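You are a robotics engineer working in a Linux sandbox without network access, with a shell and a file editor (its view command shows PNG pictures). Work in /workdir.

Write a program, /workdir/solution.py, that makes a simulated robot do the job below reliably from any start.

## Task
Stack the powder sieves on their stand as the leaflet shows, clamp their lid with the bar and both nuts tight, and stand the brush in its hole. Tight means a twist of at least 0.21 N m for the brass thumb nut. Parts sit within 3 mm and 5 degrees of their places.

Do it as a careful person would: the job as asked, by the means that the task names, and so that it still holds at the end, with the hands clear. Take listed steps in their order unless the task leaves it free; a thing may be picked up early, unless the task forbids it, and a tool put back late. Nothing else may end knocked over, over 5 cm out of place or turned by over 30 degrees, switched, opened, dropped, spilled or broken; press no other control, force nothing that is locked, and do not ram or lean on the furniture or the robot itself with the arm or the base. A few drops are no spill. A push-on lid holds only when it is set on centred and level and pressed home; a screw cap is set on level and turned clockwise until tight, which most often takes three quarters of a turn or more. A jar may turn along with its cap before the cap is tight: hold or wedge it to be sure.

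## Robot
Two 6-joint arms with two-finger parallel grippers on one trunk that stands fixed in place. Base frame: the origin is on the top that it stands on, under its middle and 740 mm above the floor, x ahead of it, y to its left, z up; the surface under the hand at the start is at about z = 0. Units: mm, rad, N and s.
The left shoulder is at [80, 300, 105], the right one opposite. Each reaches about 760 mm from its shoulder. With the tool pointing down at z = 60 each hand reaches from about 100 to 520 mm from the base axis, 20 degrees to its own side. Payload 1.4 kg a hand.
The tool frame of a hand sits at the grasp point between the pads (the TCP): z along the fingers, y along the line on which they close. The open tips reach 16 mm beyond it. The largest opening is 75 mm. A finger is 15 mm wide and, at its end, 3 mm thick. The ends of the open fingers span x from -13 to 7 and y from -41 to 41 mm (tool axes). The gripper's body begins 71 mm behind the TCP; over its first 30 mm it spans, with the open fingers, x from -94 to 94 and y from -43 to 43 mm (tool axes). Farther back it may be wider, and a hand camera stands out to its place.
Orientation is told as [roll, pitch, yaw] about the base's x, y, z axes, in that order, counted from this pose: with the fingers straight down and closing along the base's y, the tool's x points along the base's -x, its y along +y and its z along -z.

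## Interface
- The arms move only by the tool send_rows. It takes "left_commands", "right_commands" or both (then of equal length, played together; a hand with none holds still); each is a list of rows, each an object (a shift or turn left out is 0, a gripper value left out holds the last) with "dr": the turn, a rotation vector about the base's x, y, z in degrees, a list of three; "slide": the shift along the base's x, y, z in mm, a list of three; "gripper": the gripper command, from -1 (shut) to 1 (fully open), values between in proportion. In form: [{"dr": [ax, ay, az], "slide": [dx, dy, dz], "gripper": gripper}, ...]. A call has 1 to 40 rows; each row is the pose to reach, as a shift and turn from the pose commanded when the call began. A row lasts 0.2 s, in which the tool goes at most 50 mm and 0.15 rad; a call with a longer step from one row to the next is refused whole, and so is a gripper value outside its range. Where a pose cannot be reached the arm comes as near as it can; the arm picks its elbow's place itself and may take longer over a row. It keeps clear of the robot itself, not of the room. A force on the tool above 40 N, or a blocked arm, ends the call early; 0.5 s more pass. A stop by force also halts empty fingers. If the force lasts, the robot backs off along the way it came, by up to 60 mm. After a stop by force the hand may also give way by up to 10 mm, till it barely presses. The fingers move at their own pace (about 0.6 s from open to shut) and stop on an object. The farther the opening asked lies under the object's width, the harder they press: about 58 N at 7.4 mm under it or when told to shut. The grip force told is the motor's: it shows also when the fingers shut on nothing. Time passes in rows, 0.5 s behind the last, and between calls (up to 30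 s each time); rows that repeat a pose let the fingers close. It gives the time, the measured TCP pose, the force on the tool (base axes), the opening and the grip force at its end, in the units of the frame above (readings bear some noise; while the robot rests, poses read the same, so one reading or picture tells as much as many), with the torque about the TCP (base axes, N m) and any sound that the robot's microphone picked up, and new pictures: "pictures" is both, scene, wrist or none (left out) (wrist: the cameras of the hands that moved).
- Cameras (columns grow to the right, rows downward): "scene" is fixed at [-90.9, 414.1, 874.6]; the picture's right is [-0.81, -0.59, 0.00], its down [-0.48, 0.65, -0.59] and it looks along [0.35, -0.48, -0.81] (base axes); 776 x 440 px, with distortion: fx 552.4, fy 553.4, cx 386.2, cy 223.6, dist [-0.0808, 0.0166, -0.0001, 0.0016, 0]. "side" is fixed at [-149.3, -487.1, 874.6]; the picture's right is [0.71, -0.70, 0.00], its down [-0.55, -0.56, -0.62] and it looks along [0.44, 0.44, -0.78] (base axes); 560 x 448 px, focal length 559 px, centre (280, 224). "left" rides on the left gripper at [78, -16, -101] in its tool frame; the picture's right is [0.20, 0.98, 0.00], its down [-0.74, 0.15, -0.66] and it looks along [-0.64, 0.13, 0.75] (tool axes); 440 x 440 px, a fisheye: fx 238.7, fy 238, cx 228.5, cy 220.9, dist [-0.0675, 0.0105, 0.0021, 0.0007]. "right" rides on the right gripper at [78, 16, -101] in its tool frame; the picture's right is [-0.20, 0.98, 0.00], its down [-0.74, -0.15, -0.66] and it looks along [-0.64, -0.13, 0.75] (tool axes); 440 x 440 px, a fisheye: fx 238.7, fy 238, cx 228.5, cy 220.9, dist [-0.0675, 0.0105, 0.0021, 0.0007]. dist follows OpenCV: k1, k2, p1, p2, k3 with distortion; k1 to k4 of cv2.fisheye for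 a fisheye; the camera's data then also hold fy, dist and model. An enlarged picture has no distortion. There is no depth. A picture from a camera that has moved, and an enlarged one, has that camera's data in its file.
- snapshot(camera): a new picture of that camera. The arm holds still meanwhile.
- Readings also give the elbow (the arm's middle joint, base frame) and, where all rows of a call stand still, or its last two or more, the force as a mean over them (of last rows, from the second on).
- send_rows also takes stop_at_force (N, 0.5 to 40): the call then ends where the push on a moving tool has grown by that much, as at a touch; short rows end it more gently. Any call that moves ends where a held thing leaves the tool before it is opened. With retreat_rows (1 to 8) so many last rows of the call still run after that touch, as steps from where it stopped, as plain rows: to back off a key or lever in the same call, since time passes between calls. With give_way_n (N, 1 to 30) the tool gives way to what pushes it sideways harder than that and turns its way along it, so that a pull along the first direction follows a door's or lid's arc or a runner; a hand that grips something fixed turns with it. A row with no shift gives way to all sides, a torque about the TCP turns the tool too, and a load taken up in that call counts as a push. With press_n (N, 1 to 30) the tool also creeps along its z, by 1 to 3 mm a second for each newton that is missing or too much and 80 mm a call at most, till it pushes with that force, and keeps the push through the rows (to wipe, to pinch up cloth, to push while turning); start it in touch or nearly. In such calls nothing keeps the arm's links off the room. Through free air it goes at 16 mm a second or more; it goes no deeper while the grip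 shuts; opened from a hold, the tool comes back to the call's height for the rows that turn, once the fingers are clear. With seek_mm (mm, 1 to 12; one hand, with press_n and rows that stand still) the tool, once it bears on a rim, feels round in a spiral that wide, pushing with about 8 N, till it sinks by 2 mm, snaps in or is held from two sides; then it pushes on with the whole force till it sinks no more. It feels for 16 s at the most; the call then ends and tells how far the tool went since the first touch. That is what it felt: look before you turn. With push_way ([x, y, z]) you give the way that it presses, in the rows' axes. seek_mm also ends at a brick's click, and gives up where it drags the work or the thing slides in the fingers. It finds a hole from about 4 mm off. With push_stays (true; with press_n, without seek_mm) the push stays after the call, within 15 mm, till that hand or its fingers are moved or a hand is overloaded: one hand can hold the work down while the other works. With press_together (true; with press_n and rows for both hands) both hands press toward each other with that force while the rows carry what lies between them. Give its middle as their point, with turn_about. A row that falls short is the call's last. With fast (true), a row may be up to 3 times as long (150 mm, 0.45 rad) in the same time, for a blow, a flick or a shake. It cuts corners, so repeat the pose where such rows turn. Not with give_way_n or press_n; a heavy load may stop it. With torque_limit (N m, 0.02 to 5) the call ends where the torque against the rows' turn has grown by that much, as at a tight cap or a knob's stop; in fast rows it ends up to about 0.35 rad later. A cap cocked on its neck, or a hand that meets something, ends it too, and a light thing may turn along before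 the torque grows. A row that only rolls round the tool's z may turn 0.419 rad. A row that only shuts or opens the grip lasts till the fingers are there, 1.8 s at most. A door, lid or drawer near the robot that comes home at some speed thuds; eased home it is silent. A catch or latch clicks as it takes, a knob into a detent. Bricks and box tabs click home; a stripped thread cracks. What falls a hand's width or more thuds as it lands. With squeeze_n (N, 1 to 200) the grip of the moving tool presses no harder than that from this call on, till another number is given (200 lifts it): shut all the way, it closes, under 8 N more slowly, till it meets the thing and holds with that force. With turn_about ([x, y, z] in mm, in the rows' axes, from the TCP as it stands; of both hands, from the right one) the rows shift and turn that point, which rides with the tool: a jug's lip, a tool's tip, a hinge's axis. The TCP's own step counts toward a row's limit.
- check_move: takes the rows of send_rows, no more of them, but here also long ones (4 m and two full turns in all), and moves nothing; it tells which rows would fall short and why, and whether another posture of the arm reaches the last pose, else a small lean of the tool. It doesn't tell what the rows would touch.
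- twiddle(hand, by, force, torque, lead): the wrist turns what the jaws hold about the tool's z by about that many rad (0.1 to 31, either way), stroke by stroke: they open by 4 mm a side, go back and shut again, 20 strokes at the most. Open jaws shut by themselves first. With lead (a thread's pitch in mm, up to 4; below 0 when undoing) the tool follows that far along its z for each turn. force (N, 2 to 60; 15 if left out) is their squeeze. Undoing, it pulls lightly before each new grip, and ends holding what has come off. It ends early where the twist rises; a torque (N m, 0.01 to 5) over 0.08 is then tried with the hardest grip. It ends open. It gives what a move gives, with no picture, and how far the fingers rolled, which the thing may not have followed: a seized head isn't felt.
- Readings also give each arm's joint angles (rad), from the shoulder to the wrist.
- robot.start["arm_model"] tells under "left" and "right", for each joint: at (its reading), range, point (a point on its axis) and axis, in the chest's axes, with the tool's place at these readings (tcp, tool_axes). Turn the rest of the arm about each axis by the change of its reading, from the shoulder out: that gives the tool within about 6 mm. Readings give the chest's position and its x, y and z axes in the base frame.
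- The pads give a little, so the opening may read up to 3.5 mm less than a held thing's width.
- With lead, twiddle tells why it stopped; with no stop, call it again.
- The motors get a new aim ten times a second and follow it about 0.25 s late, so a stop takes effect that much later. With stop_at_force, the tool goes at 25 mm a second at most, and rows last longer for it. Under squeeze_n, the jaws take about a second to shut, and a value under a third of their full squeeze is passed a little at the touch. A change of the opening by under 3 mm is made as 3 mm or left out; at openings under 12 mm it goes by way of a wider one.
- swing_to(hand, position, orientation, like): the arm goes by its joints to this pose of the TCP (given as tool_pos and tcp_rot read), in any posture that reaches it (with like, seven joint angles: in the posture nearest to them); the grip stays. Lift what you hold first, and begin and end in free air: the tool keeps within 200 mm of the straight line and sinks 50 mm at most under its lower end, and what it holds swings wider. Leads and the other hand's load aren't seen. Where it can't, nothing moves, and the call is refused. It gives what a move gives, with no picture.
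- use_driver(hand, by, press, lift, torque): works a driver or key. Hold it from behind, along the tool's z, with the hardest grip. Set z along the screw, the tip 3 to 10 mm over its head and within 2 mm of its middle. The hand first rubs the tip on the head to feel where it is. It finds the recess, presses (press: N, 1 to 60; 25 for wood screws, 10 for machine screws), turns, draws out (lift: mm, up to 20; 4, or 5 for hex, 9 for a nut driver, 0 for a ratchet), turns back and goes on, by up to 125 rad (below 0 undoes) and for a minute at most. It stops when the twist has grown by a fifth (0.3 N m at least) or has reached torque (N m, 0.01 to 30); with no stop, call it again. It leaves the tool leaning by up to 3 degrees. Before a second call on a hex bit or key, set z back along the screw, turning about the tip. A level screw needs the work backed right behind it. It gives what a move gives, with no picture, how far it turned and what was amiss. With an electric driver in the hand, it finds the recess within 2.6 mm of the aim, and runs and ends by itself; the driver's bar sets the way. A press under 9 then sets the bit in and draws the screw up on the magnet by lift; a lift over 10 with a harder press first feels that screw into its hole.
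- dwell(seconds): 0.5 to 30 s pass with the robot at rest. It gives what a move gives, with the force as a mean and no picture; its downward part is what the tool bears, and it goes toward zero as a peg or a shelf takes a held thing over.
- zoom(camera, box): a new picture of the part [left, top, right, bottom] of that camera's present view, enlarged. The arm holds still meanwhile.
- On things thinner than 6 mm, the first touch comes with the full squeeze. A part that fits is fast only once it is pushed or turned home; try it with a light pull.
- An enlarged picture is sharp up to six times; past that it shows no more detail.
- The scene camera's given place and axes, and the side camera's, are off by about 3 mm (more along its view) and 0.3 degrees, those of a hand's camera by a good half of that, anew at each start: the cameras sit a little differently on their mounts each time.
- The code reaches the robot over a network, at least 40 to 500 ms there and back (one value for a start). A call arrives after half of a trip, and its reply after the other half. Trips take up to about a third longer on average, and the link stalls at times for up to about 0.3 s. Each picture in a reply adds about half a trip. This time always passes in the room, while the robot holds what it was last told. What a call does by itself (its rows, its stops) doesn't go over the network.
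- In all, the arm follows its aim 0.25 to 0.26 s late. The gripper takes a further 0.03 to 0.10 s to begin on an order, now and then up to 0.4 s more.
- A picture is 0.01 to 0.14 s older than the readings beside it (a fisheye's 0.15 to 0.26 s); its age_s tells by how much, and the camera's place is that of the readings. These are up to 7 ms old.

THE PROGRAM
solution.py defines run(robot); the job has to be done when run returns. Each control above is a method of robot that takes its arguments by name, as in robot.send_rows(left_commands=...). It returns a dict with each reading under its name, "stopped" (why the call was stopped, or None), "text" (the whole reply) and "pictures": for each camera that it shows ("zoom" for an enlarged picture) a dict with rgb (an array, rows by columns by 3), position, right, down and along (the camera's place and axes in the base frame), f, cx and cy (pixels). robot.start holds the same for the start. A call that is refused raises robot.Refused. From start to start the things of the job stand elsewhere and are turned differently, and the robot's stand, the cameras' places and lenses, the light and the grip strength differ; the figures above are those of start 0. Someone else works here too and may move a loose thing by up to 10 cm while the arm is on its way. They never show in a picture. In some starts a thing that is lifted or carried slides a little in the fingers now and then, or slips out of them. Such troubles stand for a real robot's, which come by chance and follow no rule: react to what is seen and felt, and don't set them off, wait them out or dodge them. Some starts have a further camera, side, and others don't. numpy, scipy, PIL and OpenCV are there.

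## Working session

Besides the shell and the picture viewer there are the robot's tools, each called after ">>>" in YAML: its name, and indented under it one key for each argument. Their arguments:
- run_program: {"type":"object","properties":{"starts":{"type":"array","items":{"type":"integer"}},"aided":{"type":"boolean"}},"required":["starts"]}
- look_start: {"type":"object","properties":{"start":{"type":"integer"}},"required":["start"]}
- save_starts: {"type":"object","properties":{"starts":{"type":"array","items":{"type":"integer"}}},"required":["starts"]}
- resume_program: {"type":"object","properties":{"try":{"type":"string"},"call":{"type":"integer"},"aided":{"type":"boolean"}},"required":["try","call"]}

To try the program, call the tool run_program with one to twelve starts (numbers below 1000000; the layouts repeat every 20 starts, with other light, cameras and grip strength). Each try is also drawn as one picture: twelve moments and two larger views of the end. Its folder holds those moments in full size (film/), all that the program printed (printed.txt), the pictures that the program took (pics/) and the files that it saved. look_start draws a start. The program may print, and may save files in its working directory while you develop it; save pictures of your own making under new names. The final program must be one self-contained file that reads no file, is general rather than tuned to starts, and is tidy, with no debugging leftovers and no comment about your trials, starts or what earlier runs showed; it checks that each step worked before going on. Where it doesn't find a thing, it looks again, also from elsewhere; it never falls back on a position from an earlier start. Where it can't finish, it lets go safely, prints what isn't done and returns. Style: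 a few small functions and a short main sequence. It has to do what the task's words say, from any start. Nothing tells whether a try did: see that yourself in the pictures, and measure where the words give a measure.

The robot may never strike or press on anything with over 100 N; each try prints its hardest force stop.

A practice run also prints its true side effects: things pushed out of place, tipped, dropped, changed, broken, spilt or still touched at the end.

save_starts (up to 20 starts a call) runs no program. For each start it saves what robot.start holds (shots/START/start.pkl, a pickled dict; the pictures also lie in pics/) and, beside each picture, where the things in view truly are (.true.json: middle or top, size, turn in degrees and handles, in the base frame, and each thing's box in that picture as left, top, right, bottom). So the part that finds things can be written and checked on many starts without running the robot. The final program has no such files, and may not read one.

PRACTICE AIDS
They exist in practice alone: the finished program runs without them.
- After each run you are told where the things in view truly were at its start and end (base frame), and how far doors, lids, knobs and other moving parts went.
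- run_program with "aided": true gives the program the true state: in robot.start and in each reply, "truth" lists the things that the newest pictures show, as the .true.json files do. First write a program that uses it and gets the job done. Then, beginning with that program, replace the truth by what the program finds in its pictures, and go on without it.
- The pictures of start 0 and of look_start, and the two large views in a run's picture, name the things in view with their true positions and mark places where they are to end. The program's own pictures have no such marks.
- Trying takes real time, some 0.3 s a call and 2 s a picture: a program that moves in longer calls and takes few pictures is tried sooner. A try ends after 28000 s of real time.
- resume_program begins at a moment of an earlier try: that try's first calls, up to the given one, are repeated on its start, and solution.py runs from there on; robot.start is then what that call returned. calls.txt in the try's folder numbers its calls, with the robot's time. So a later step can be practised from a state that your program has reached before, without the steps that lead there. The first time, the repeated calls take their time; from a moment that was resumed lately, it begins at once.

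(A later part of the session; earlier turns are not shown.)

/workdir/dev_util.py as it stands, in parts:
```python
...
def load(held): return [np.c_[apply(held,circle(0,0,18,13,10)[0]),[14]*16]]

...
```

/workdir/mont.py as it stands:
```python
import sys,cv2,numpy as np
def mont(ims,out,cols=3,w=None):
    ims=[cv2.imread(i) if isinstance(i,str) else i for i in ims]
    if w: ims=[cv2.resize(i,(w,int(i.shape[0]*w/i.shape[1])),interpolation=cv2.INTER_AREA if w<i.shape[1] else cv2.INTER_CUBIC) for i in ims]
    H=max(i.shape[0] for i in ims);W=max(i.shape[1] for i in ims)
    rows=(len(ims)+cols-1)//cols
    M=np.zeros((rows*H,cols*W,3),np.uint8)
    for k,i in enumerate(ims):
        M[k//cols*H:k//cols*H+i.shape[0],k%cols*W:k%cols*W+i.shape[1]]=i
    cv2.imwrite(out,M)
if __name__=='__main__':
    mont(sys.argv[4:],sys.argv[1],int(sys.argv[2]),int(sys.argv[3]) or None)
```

View /workdir/v/a.png

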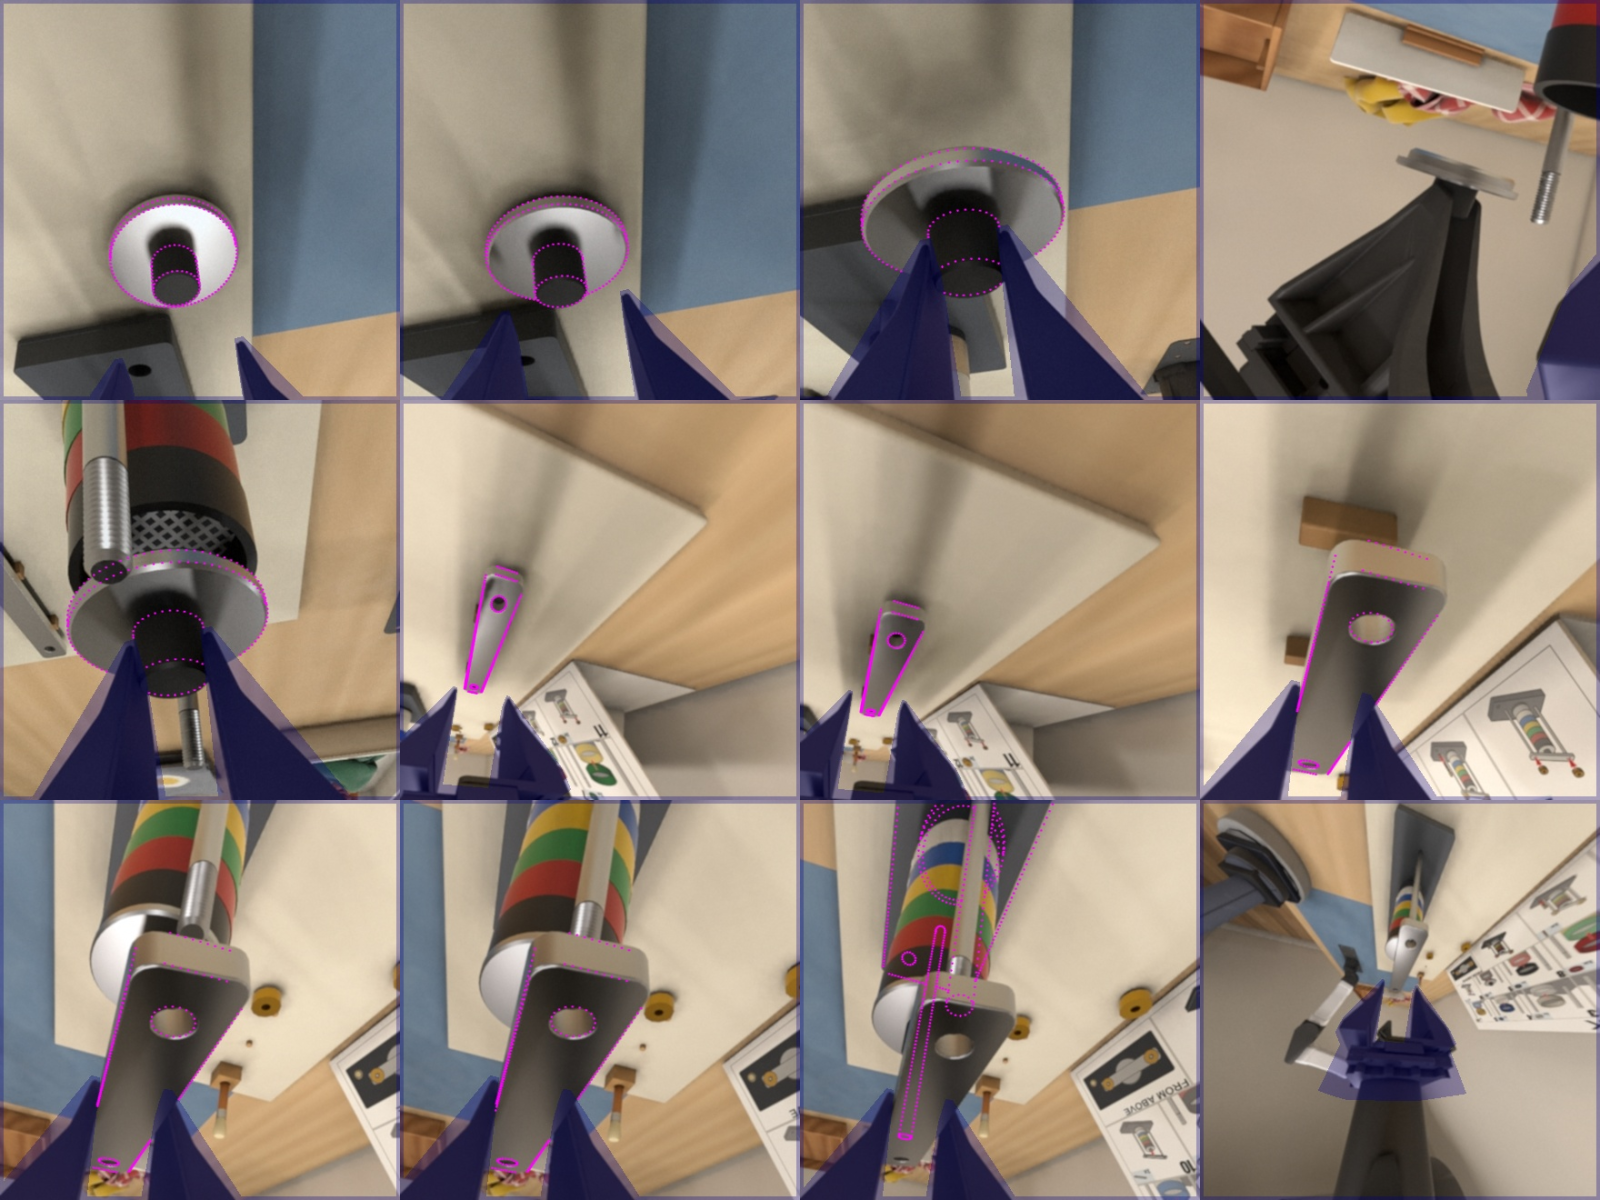

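```bash
cd /workdir
R=runs/018_start2; ls $R/o*.jpg | xargs -n1 basename | tr '\n' ' '; python3 - <<'E'
import pickle,cv2,glob
from mont import mont
def im(f): return pickle.load(open(glob.glob(f)[0],'rb'))[1]['rgb'][:,:,::-1].copy()
a=im('runs/018_start2/o006*.pkl'); print(a.shape); s=a.shape[0]/400
b=im('runs/018_start2/o010*.pkl'); c=im('runs/018_start2/o013*.pkl'); d=im('runs/011_start2/o007*.pkl')
def crop(a,x,y,w): s=a.shape[0]/400; return a[int(y*s):int((y+w)*s),int(x*s):int((x+w)*s)]
mont([crop(a,180,100,190),crop(b,50,30,240),crop(c,90,120,190),crop(d,110,20,200)],'v/a.png',2,620)
E
```

```text
o000_lid.jpg o001_lid.jpg o002_lid.jpg o003_lid.jpg o004_lid.jpg o005_lid.jpg o006_side.jpg o007_stand.jpg o008_stand.jpg o009_stand.jpg o010_lid.jpg o011_bar.jpg o012_bar.jpg o013_bar.jpg o014_stand.jpg o015_bar.jpg o016_stand.jpg o017_bar.jpg o018_hover.jpg o019_after.jpg (440, 440, 3)
```

View /workdir/v/a.png

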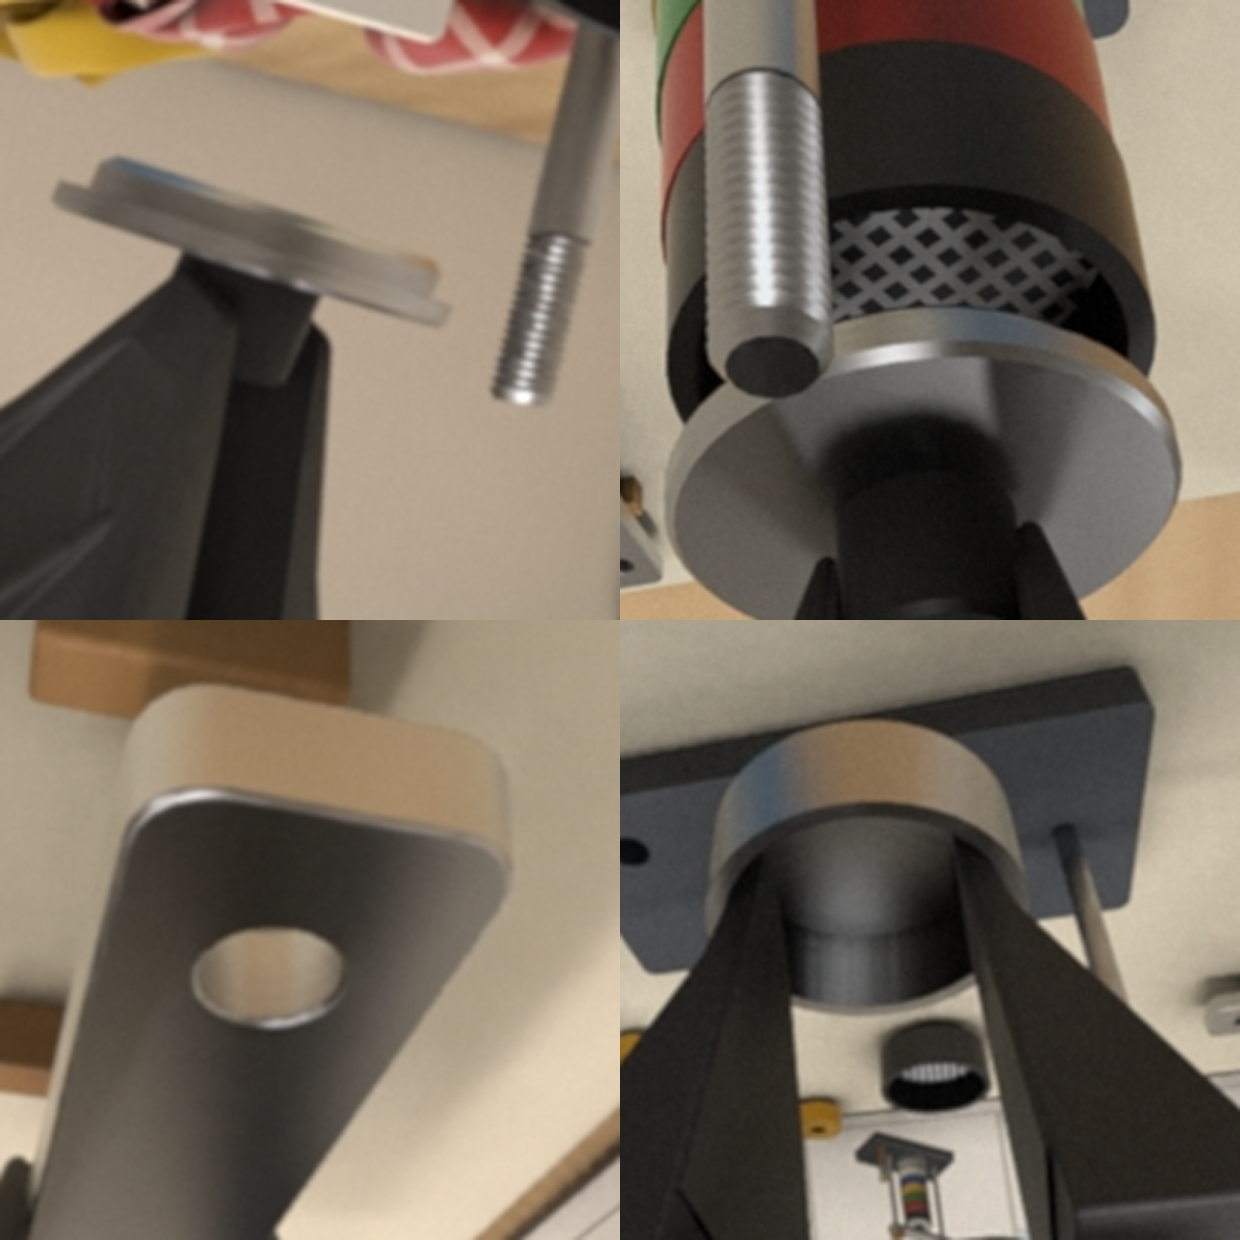

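```bash
cd /workdir && ls && cat src/1_geometry.py
```

```text
__pycache__
ana.py
build.sh
common.py
dev_common.py
dev_exp.py
dev_exp_lidbar.py
dev_job.py
dev_place.py
dev_survey.py
dev_util.py
devlib.py
dims.py
exp.py
kin.py
last.sh
mont.py
pics
runs
shots
solution.py
src
start0
t1.py
t10.py
t2.py
t3.py
t4.py
t5.py
t6.py
t7.py
t8.py
t9.py
truthlib.py
v
vis.py
"""Stack the powder sieves, clamp their lid with the bar and both nuts, and stand the brush in its hole.

Places are given in the stand's frame: the origin lies on the table under the seat, y runs along the two
rods and z is up. Each arm learns its joint errors from its camera's views of the stand, and each grasp
and placement is measured with that camera just before it is made.
"""
from itertools import product

import cv2
import numpy as np
from numpy.linalg import inv, norm
from scipy.optimize import least_squares
from scipy.spatial.transform import Rotation

X, Y, Z = np.eye(3)
DOWN = np.diag([-1.0, 1.0, -1.0])
BOARD_TOP, PLATE_TOP, ROD_TOP, ROD_Y = 12.0, 32.0, 223.0, 55.0
SEAT, PITCH, BRUSH_HOLE = 34.0, 20.0, (-22.0, -88.0, 14.0)


class Trouble(Exception):
    """A step did not work out."""


# ---------------------------------------------------------------- geometry

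def pose(place=(0, 0, 0), axes=np.eye(3)):
    T = np.eye(4)
    T[:3, :3], T[:3, 3] = axes, place
    return T


def rot(vector):
    return Rotation.from_rotvec(vector).as_matrix()


def rotvec(axes):
    return Rotation.from_matrix(np.reshape(axes, (-1, 3, 3))).as_rotvec().reshape(np.shape(axes)[:-1])


def turn(axis, degrees):
    return pose(axes=rot(np.asarray(axis, float) * np.radians(degrees)))


def lift(height):
    return pose(Z * height)


def apply(T, points):
    return np.asarray(points, float) @ T[:3, :3].T + T[:3, 3]


def unit(v):
    return v / np.maximum(norm(v, axis=-1, keepdims=True), 1e-9)


def difference(A, B):
    """The shift and turn that lead from pose B to pose A."""
    return np.concatenate([A[..., :3, 3] - B[..., :3, 3],
                           rotvec(A[..., :3, :3] @ np.swapaxes(B[..., :3, :3], -1, -2))], -1)


def tilt(T):
    return np.degrees(np.arccos(np.clip(T[2, 2], -1, 1)))


def hand_pose(place, yaw, lean):
    """A tool pose; with a positive lean the fingers point away from the camera's side."""
    return pose(place) @ turn(Z, yaw) @ turn(Y, -lean) @ pose(axes=DOWN)


def circle(x, y, r, z, step):
    a = np.linspace(0, 2 * np.pi, max(16, int(2 * np.pi * r / step)), endpoint=False)
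    return np.c_[x + r * np.cos(a), y + r * np.sin(a), z + 0 * a], np.c_[-np.sin(a), np.cos(a), 0 * a]


def line(a, b, step):
    a, b = np.array(a, float), np.array(b, float)
    n = max(2, int(norm(b - a) / step))
    return a + np.outer((np.arange(n) + 0.5) / n, b - a), np.tile(unit(b - a), (n, 1))


class Shape:
    """Upright cylinders and bores (x, y, radius, foot, top), slabs (x, y, half sizes, foot, top) and lines."""

    def __init__(self, rounds=(), bores=(), slabs=(), lines=(), step=2.0):
        self.rounds, self.bores, self.slabs, self.step = list(rounds), list(bores), list(slabs), step
        lines = list(lines)
        for (x, y, a, b, *heights), k in product(slabs, (-1, 1)):
            for z in heights:
                lines += [((x - a + 5, y + k * b, z), (x + a - 5, y + k * b, z)),
                          ((x + k * a, y - b + 5, z), (x + k * a, y + b - 5, z))]
        self.fixed = [line(a, b, step) for a, b in lines]
        self.fixed += [circle(x, y, r, z, step) for x, y, r, *heights in rounds for z in heights]
        self.fixed += [circle(x, y, r, top, step) for x, y, r, _, top in bores]
        self.points = np.vstack([points for points, _ in self.fixed])

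    def box(self, T, margin):
        return apply(T, list(product(*zip(self.points.min(0) - margin, self.points.max(0) + margin))))

    def edges(self, eye):
        """Points and directions of the edges that show from the eye."""
        parts = list(self.fixed)
        for x, y, r, foot, top in self.rounds:
            far = np.hypot(eye[0] - x, eye[1] - y)
            if far > 1.5 * r:
                for a in np.arctan2(eye[1] - y, eye[0] - x) + np.arccos(r / far) * np.array([-1, 1]):
                    side = x + r * np.cos(a), y + r * np.sin(a)
                    parts.append(line((*side, foot), (*side, top), self.step))
        points, ways = map(np.vstack, zip(*parts))
        seen = ~self.hides(points, eye)
        return points[seen], ways[seen]

    def hides(self, points, eye, skin=0.25):
        rays = eye - points
        rays[np.abs(rays) < 1e-6] = 1e-6
        hidden = np.zeros(len(points), bool)

        def span(i, low, high):
            return np.sort([(low + skin - points[:, i]) / rays[:, i], (high - skin - points[:, i]) / rays[:, i]], 0)

        def meet(*spans):
            spans = np.array(spans)
            return np.maximum(spans[:, 0].max(0), 0) < np.minimum(spans[:, 1].min(0), 1)

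        for x, y, r, foot, top in self.rounds:
            off, length = points[:, :2] - (x, y), (rays[:, :2] ** 2).sum(1)
            middle = -(off * rays[:, :2]).sum(1) / length
            half = np.sqrt(np.maximum(middle ** 2 - ((off ** 2).sum(1) - (r - skin) ** 2) / length, 0))
            hidden |= meet((middle - half, middle + half), span(2, foot, top))
        for x, y, a, b, foot, top in self.slabs:
            hidden |= meet(span(0, x - a, x + a), span(1, y - b, y + b), span(2, foot, top))
        return hidden

    def distance(self, points):
        x, y, z = np.moveaxis(points, -1, 0)
        solids = [(np.hypot(x - u, y - v) - r, foot, top) for u, v, r, foot, top in self.rounds]
        solids += [(np.maximum(abs(x - u) - a, abs(y - v) - b), foot, top) for u, v, a, b, foot, top in self.slabs]
        gaps = [(side, np.maximum(foot - z, z - top)) for side, foot, top in solids]
        return np.min([np.where((a > 0) & (b > 0), np.hypot(a, b), np.maximum(a, b)) for a, b in gaps], 0)


def stand_shape(top=40):
    """The stand with a stack of this height on its seat."""
    return Shape(rounds=[(0, 0, 28, PLATE_TOP, top)] + [(0, y, 3.9, PLATE_TOP, ROD_TOP - 1.2) for y in (-ROD_Y, ROD_Y)],
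                 bores=[(0, 0, 25, top - 6, top), (*BRUSH_HOLE[:2], 6.3, BRUSH_HOLE[2], PLATE_TOP)],
                 slabs=[(0, -15, 45, 95, BOARD_TOP, PLATE_TOP)], step=3)


STAND = stand_shape()
SIEVE = Shape(rounds=[(0, 0, 28, 6, 26)], bores=[(0, 0, 25, 6, 26)])
LID = Shape(rounds=[(0, 0, 28, 6, 9.6), (0, 0, 10, 10, 25)])
NUT = Shape(rounds=[(0, 0, 13.7, 4, 16)], bores=[(0, 0, 4.3, 0, 16)], step=1)
BAR = Shape(slabs=[(0, 0, 12, 70, 0, 8)], bores=[(0, ROD_Y, 5, 0, 8), (0, -ROD_Y, 5, 0, 8)], step=1.5)
BRUSH = Shape(rounds=[(0, 0, 5.4, 0, 61), (0, 0, 5.7, 61, 72)], step=1.5)
FINGERS = Shape(lines=[np.array(ends) * (1, k, 1) for k in (-1, 1) for ends in (
    [(-8.8, 37.5, 12), (-37.3, 37.5, -28)], [(-3, 37.5, 14.8), (5, 37.5, 14.8)],
    [(7, 40.3, 12), (7, 42.25, -4)], [(7, 43.55, -10), (7, 57.6, -45)])], step=1)
```

```bash
cd /workdir && cat src/2_vision.py src/3_arm.py
```

```text
# ---------------------------------------------------------------- seeing

class View:
    """A hand camera's picture together with the camera's pose."""

    def __init__(self, picture, camera):
        self.lens, self.camera, self.eye = picture, camera, camera[:3, 3]
        self.image = cv2.GaussianBlur(picture['rgb'].astype(np.float32), (0, 0), 0.7)
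        self.directions, self.clear = None, np.pad(np.ones(np.subtract(self.image.shape[:2], 8), np.uint8), 4)
        if picture.get('model') == 'fisheye':
            rows, columns = np.indices(self.clear.shape)
            self.clear[np.hypot(columns - picture['cx'], rows - picture['cy']) > picture['f'] * 0.98] = 0

    def without(self, *clouds):
        """Leave out what lies behind these clouds of points."""
        for cloud in clouds:
            cv2.fillConvexPoly(self.clear, cv2.convexHull(np.int32(np.clip(self.project(cloud), -3e4, 3e4))), 0)
        return self

    def project(self, points):
        x, y, z = np.moveaxis((np.asarray(points, float) - self.eye) @ self.camera[:3, :3], -1, 0)
        if self.lens.get('model') == 'fisheye':
            r = np.maximum(np.hypot(x, y), 1e-9)
            angle = np.arctan2(r, z)
            gain = angle * np.polyval([*self.lens['dist'][::-1], 1], angle ** 2) / r
        else:
            gain = 1 / np.maximum(z, 1e-3)
        return np.stack([self.lens['cx'] + self.lens['f'] * gain * x,
                         self.lens['cy'] + self.lens.get('fy', self.lens['f']) * gain * y], -1) - 0.5

    def shows(self, pixels):
        x, y = np.moveaxis(np.clip(pixels.round(), 0, np.subtract(self.clear.shape[::-1], 1)).astype(int), -1, 0)
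        return self.clear[y, x] > 0

    def sample(self, pixels, image=None):
        return cv2.remap(self.image if image is None else image, np.float32(pixels), None, cv2.INTER_LINEAR,
                         borderMode=cv2.BORDER_REPLICATE)

    def outline(self, shape, T, covers=()):
        """The shape's visible edge points, their pixels and their normals in the picture."""
        points, ways = shape.edges(apply(inv(T), self.eye))
        points, ways = apply(T, points), ways @ T[:3, :3].T
        pixels = self.project(points)
        seen = self.shows(pixels)
        for cover, at in covers:
            seen &= ~cover.hides(apply(inv(at), points), apply(inv(at), self.eye), -0.5)
        along = unit(self.project(points + 0.2 * ways) - pixels)
        return points[seen], pixels[seen], along[seen, ::-1] * (1, -1)

    def edges_near(self, pixels, normals, reach):
        """Offsets and strengths of the picture's edges along each normal."""
        steps = np.arange(-reach - 2, reach + 3)
        track = pixels[:, None] + steps[:, None] * normals[:, None]
        aside = 1.5 * normals[:, None, ::-1] * (1, -1)
        left, right = self.sample(track + aside), self.sample(track - aside)
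        colour = (left + right + self.sample(track)) / 3
        slope = norm(colour[:, 2:] - colour[:, :-2], axis=2) / 2
        before, here, after = slope[:, :-2], slope[:, 1:-1], slope[:, 2:]
        straight = norm(left - right, axis=2)[:, 2:-2] < 1.5 * here
        peak = (here >= before) & (here > after) & (here > 1.2) & straight
        offsets = steps[2:-2] + peak * 0.5 * (before - after) / np.minimum(before - 2 * here + after, -1e-9)
        return offsets, peak * here / (here + 1 + 0.015 * colour[:, 2:-2].mean(2))

    def fit(self, shape, T, slack=(30, 0.3), reaches=(12, 8, 5, 3, 2), covers=()):
        """Move the shape onto the picture's edges; gives its pose and the share of its outline that is found."""
        guess, prior = T, np.repeat(slack, 3) ** -2.0
        for reach in reaches:
            points, pixels, normals = self.outline(shape, T, covers)
            if len(points) < 20:
                return guess, 0.0
            offsets, strengths = self.edges_near(pixels, normals, reach)
            shift = np.stack([((self.project(points + 0.1 * a) - pixels) * normals).sum(1) * 10 for a in (X, Y, Z)], 1)
            J, step = np.c_[shift, np.cross(points - T[:3, 3], shift)], np.zeros(6)
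            rows, strayed = np.arange(len(points)), difference(T, guess)
            for width in reach * np.array([0.6, 0.45, 0.35, 0.3]):
                match = strengths * np.exp(-0.5 * ((offsets - (J @ step)[:, None]) / width) ** 2)
                best = match.argmax(1)
                weighed = J.T * match[rows, best] / width ** 2
                step = np.linalg.solve(weighed @ J + np.diag(prior), weighed @ offsets[rows, best] - prior * strayed)
            T = pose(T[:3, 3] + step[:3], rot(step[3:]) @ T[:3, :3])
        return T, (strengths * np.exp(-0.5 * (offsets - (J @ step)[:, None]) ** 2)).max(1).mean()

    def edge_field(self):
        """The edges' doubled direction at each pixel, of length 1 where they are clear."""
        if self.directions is None:
            field = ((cv2.Sobel(self.image, -1, 1, 0) + 1j * cv2.Sobel(self.image, -1, 0, 1)) ** 2).sum(2)
            field /= abs(field) + (8 + 0.12 * self.image.mean(2)) ** 2
            self.directions = np.float32(np.dstack([field.real, field.imag]))
        return self.directions

    def slide(self, shape, T, reach, covers=()):
        """Swing the shape about the eye to where its outline matches best within so many pixels."""
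        points, pixels, normals = self.outline(shape, T, covers)
        if len(points) < 20:
            return T
        field = np.pad(cv2.GaussianBlur(self.edge_field(), (0, 0), 2), ((reach, reach), (reach, reach), (0, 0)))
        doubled = np.float32(np.c_[normals[:, 0] ** 2 - normals[:, 1] ** 2, 2 * normals.prod(1)])
        every = 1 + len(points) // 200
        score = sum(field[y:y + 2 * reach + 1, x:x + 2 * reach + 1] @ way
                    for (x, y), way in zip(pixels[::every].round().astype(int), doubled[::every]))
        shift = np.array(np.unravel_index(score.argmax(), score.shape))[::-1] - reach
        middle = points.mean(0)
        across = np.linalg.svd([middle - self.eye])[2][1:]
        aside = np.linalg.solve((self.project(middle + across) - self.project(middle)).T, shift) @ across
        swing = rot(np.cross(unit(middle - self.eye), aside) / norm(middle - self.eye))
        return pose(self.eye - swing @ self.eye, swing) @ T

    def search(self, shape, guesses, reach, **options):
        covers = options.get('covers', ())
        return max((self.fit(shape, self.slide(shape, T, reach, covers), **options) for T in guesses),
                   key=lambda found: found[1])


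# ---------------------------------------------------------------- the arms

FRICTION = np.array([1.5, 1.5, 2.5, 6, 8, 8]) * 1e-3
FINGER_RIM = [(7, 16, 3), (7, -6, 5), (7, -52, 24), (7, -66, 24), (-94, -66, 24), (-94, -55, 24), (-60, -42, 19),
              (-44, -28, 14), (-25, -8, 6), (-6, 16, 3), (7, 16, 3)]


def hand_parts(gap):
    """Points that outline each finger and the gripper's body."""
    fingers = [[[(x, k * (gap / 2 + outer * thick), z) for x, z, thick in FINGER_RIM] for outer in (0, 1)]
               + [[(7, k * (gap / 2 + 24), -53), (-90, k * (gap / 2 + 24), -53)]] for k in (-1, 1)]
    body = [[(x, y, z) for x, y in ((3, 42), (3, -42), (-90, -42), (-90, 42), (3, 42))] for z in (-68, -95)]
    return [np.array([p for rim in part for a, b in zip(rim, rim[1:]) for p in [a, *line(a, b, 7)[0]]])
            for part in fingers + [body]]


class Arm:
    """One arm: its kinematics, corrected by what its camera has seen, and its motions."""

    def __init__(self, robot, side):
        self.robot, self.side, self.sign = robot, side, 1 if side == 'left' else -1
        model, chest = robot.start['arm_model'][side], np.array(robot.start['chest position'])
        used = [i for i, axis in enumerate(model['axis']) if norm(axis) > 0.5]
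        self.rest, self.limits = np.array(model['at'])[used], np.array(model['range'])[used].T
        self.pivots, self.axes = np.array(model['point'])[used] + chest, unit(np.array(model['axis'])[used])
        self.rest_tool = pose(model['tcp'] + chest, rot(rotvec(np.transpose(model['tool_axes']))))
        self.offsets, self.base = np.zeros(6), np.array([-270.0, -25.0, 0.0])
        self.sightings, self.bias, self.q = [], np.zeros(6), self.rest
        self.read(robot.start)
        self.aim = self.reading
        self.lens = picture = robot.start['pictures'][side]
        axes = rot(rotvec(np.transpose([picture['right'], picture['down'], picture['along']])))
        self.mount = inv(self.reading) @ pose(picture['position'], axes)
        fingers, _ = View(picture, self.mount).fit(FINGERS, pose(), slack=(2, 0.001), reaches=(8, 5, 3, 2))
        self.mount = inv(fingers) @ self.mount

    def read(self, reply):
        axes = Rotation.from_euler('xyz', reply[self.side + '_tcp_rot']).as_matrix() @ DOWN
        self.reply, self.reading = reply, pose(reply[self.side + '_tool_pos'], axes)
        self.q = self.solve(self.reading, self.q)[0]
        self.gap, self.force = reply[self.side + '_finger_gap'], np.array(reply[self.side + '_contact_force'])

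    def chain(self, q):
        """The tool's pose as the motors tell it, and each joint's place and axis."""
        T, pivots, axes = np.broadcast_to(np.eye(4), q.shape[:-1] + (4, 4)), [], []
        for i, (pivot, axis) in enumerate(zip(self.pivots, self.axes)):
            pivots.append(T[..., :3, :3] @ pivot + T[..., :3, 3])
            axes.append(T[..., :3, :3] @ axis)
            angle, cross = (q[..., i] - self.rest[i])[..., None, None], np.cross(np.eye(3), axis)
            screw = np.zeros((4, 4))
            screw[:3, :3], screw[:3, 3] = cross, -cross @ pivot
            T = T @ (np.eye(4) + np.sin(angle) * screw + (1 - np.cos(angle)) * screw @ screw)
        return T @ self.rest_tool, np.stack(pivots, -2), np.stack(axes, -2)

    def solve(self, T, q):
        for _ in range(40):
            at, pivots, axes = self.chain(q)
            error = difference(T, at) * np.repeat([1, 200], 3)
            if abs(error).max() < 0.01:
                break
            J = np.concatenate([np.cross(axes, at[..., None, :3, 3] - pivots), 200 * axes], -1)
            step = np.linalg.solve(J @ np.swapaxes(J, -1, -2) + 20 * np.eye(6), J @ error[..., None])[..., 0]
            q = np.clip(q + step / np.maximum(1, abs(step).max(-1, keepdims=True) / 0.5),
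                        self.limits[0] - 0.2, self.limits[1] + 0.2)
        return q, abs(error).max(-1) < 0.3

    def tool(self, q=None):
        """Where the tool truly is."""
        return pose(self.base) @ self.chain((self.q if q is None else q) + self.offsets)[0]

    def joints(self, T):
        """Joint readings that bring the tool to T, and how far they stay from their limits."""
        T = pose(-self.base) @ np.asarray(T)
        q = np.tile(self.rest, T.shape[:-2] + (1,))
        wrist = T[..., :3, 3] - 170 * T[..., :3, 2] - 44 * T[..., :3, 0] - self.pivots[0]
        q[..., 0] = np.arctan2(wrist[..., 1], wrist[..., 0]) * self.axes[0, 2]
        q[..., 5] = np.clip(-difference(T, self.chain(q)[0])[..., 5] * -self.axes[5, 2], -2, 2)
        q, reached = self.solve(T, q)
        q = q - self.offsets
        return q, np.where(reached, np.minimum(q - self.limits[0], self.limits[1] - q).min(-1), -1)

    def learn(self, stand):
        """Refit the joint errors and the base's place to a new sighting of the stand."""
        self.sightings.append((self.q, inv(stand) @ self.tool()))
        q, seen = map(np.array, zip(*self.sightings))

        def misfit(x):
            errors = difference(pose(x[6:]) @ self.chain(q + x[:6])[0], seen) / np.repeat([1.5, 0.005], 3)
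            return np.r_[errors.ravel(), x[:6] / [0.05, 0.04, 0.04, 0.04, 0.04, 0.05], x[8] / 3]

        x = least_squares(misfit, np.r_[self.offsets, self.base], loss='soft_l1', f_scale=2).x
        self.offsets, self.base = x[:6], x[6:]

    def look(self, points=None):
        """A picture of the hand's camera, enlarged on the points if any are given."""
        tool = self.tool()
        if points is None:
            picture = self.robot.snapshot(camera=self.side)['pictures'][self.side]
        else:
            size = self.lens['rgb'].shape[1::-1]
            pixels = np.clip(View(self.lens, tool @ self.mount).project(points), 0, size)
            middle, half = (pixels.min(0) + pixels.max(0)) / 2, max(np.ptp(pixels, axis=0).max() / 2 + 4, 30)
            box = np.clip([middle - half, middle + half], 0, size).astype(int)
            picture = self.robot.zoom(camera=self.side, box=box.ravel().tolist())['pictures']['zoom']
        return View(picture, tool @ self.mount).without(*(apply(tool, part) for part in hand_parts(self.gap)))

    def rows(self, poses):
        steps = difference(np.array(poses), self.aim)
        return [{'slide': step[:3].tolist(), 'dr': np.degrees(step[3:]).tolist()} for step in steps]

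    def send(self, poses, grip=None, **options):
        """Command poses as the motors tell them; gives the reason if the call was stopped."""
        for first in range(0, len(poses), 40):
            part = poses[first:first + 40]
            rows = self.rows(part)
            if grip is not None:
                rows[0]['gripper'] = float(np.clip(grip / 37.5 - 1, -1, 1))
            self.read(self.robot.send_rows(**{self.side + '_commands': rows}, **options))
            self.aim = part[-1]
            if self.reply['stopped'] or 'short' in self.reply['text']:
                self.aim = self.reading
                return self.reply['stopped'] or 'fell short'

    def track(self, corners, step=30):
        """Poses to command for a way through these joint angles, each joint led by its friction."""
        way, last = [], self.q
        lag = self.solve(self.aim, self.q)[0] - self.q
        if abs(lag).max() > 0.03:
            way += list(self.q + np.linspace(lag, 0 * lag, 2 + int(abs(lag).max() / 0.04))[1:])
        for q in corners:
            ends = self.chain(np.linspace(last, q, 5))[0]
            moves = difference(ends[1:], ends[:-1])
            count = 1 + int(4 * max(norm(moves[:, :3], axis=1).max() / step, norm(moves[:, 3:], axis=1).max() / 0.11))
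            lead = FRICTION * np.clip((q - last) / 0.002, -1, 1)
            way += list(np.linspace(last, q, count + 1)[1:] + lead + self.bias)
            last = q
        return list(self.chain(np.clip(way + way[-1:], self.limits[0] + 0.005, self.limits[1] - 0.005))[0])

    def follow(self, corners, step=30, **options):
        return self.send(self.track(corners, step), **options)


    def settle(self, T, within=0.6, step=30, **options):
        """Go to T and work off what the soft joints leave over."""
        q, margin = self.joints(T)
        if margin < 0:
            raise Trouble('out of reach')
        for _ in range(6):
            if self.follow([q], step, **options):
                raise Trouble('the way is blocked')
            error = difference(self.tool(), T)
            if norm(error[:3]) < within and norm(error[3:]) < within / 60:
                break
            self.bias = np.clip(self.bias + 0.6 * (q - self.q), -0.05, 0.05)

    def straight(self, T):
        """Joint angles along a straight way to T."""
        start = self.tool()
        move = difference(T, start)
        shares = np.linspace(0, 1, 2 + int(norm(move[:3]) / 15))[1:]
        q, margin = self.joints([pose(start[:3, 3] + k * move[:3], rot(k * move[3:]) @ start[:3, :3]) for k in shares])
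        if margin.min() < 0:
            raise Trouble('out of reach')
        return q

    def grip(self, gap, **options):
        self.send([self.aim] * 3, grip=gap, **options)

    def body(self, q, gap, load=()):
        """Balls that outline the forearm, the hand and its load at these joint angles."""
        T, pivots, _ = self.chain(q)
        camera = np.array([84, -17 * self.sign, -108])
        balls = np.vstack([np.pad(np.vstack(hand_parts(gap)), ((0, 0), (0, 1))), [(*camera, 21)], *load,
                           [(-44, 0, z, 33) for z in range(-100, -200, -20)],
                           [(*p, 7) for p in line((-15, 0, -125), camera, 12)[0]]])
        hand = np.einsum('...ij,mj->...mi', T[..., :3, :3], balls[:, :3]) + T[..., None, :3, 3]
        links = np.moveaxis(np.vstack([np.linspace(pivots[..., i, :], pivots[..., i + 1, :], n)
                                       for i, n in ((2, 9), (3, 3))]), 0, -2)
        return np.concatenate([hand, links], -2), np.r_[balls[:, 3], [42] * 12], pivots

    def high(self, q):
        """Joint angles that hold the hand high up on the same bearing."""
        return np.array([q[0], -0.35, 1.2, 1.3, q[4], q[5]])

    def check(self, corners):
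        """The robot's own word on whether it can go this way."""
        poses = self.track(corners)
        rows = self.rows(poses[::-1][::1 + len(poses) // 40][::-1])
        return self.robot.check_move(**{self.side + '_commands': rows})['text']

    def can_reach(self, *corners):
        return 'fall short' not in self.check([self.high(self.q), self.high(corners[0]), *corners])
```

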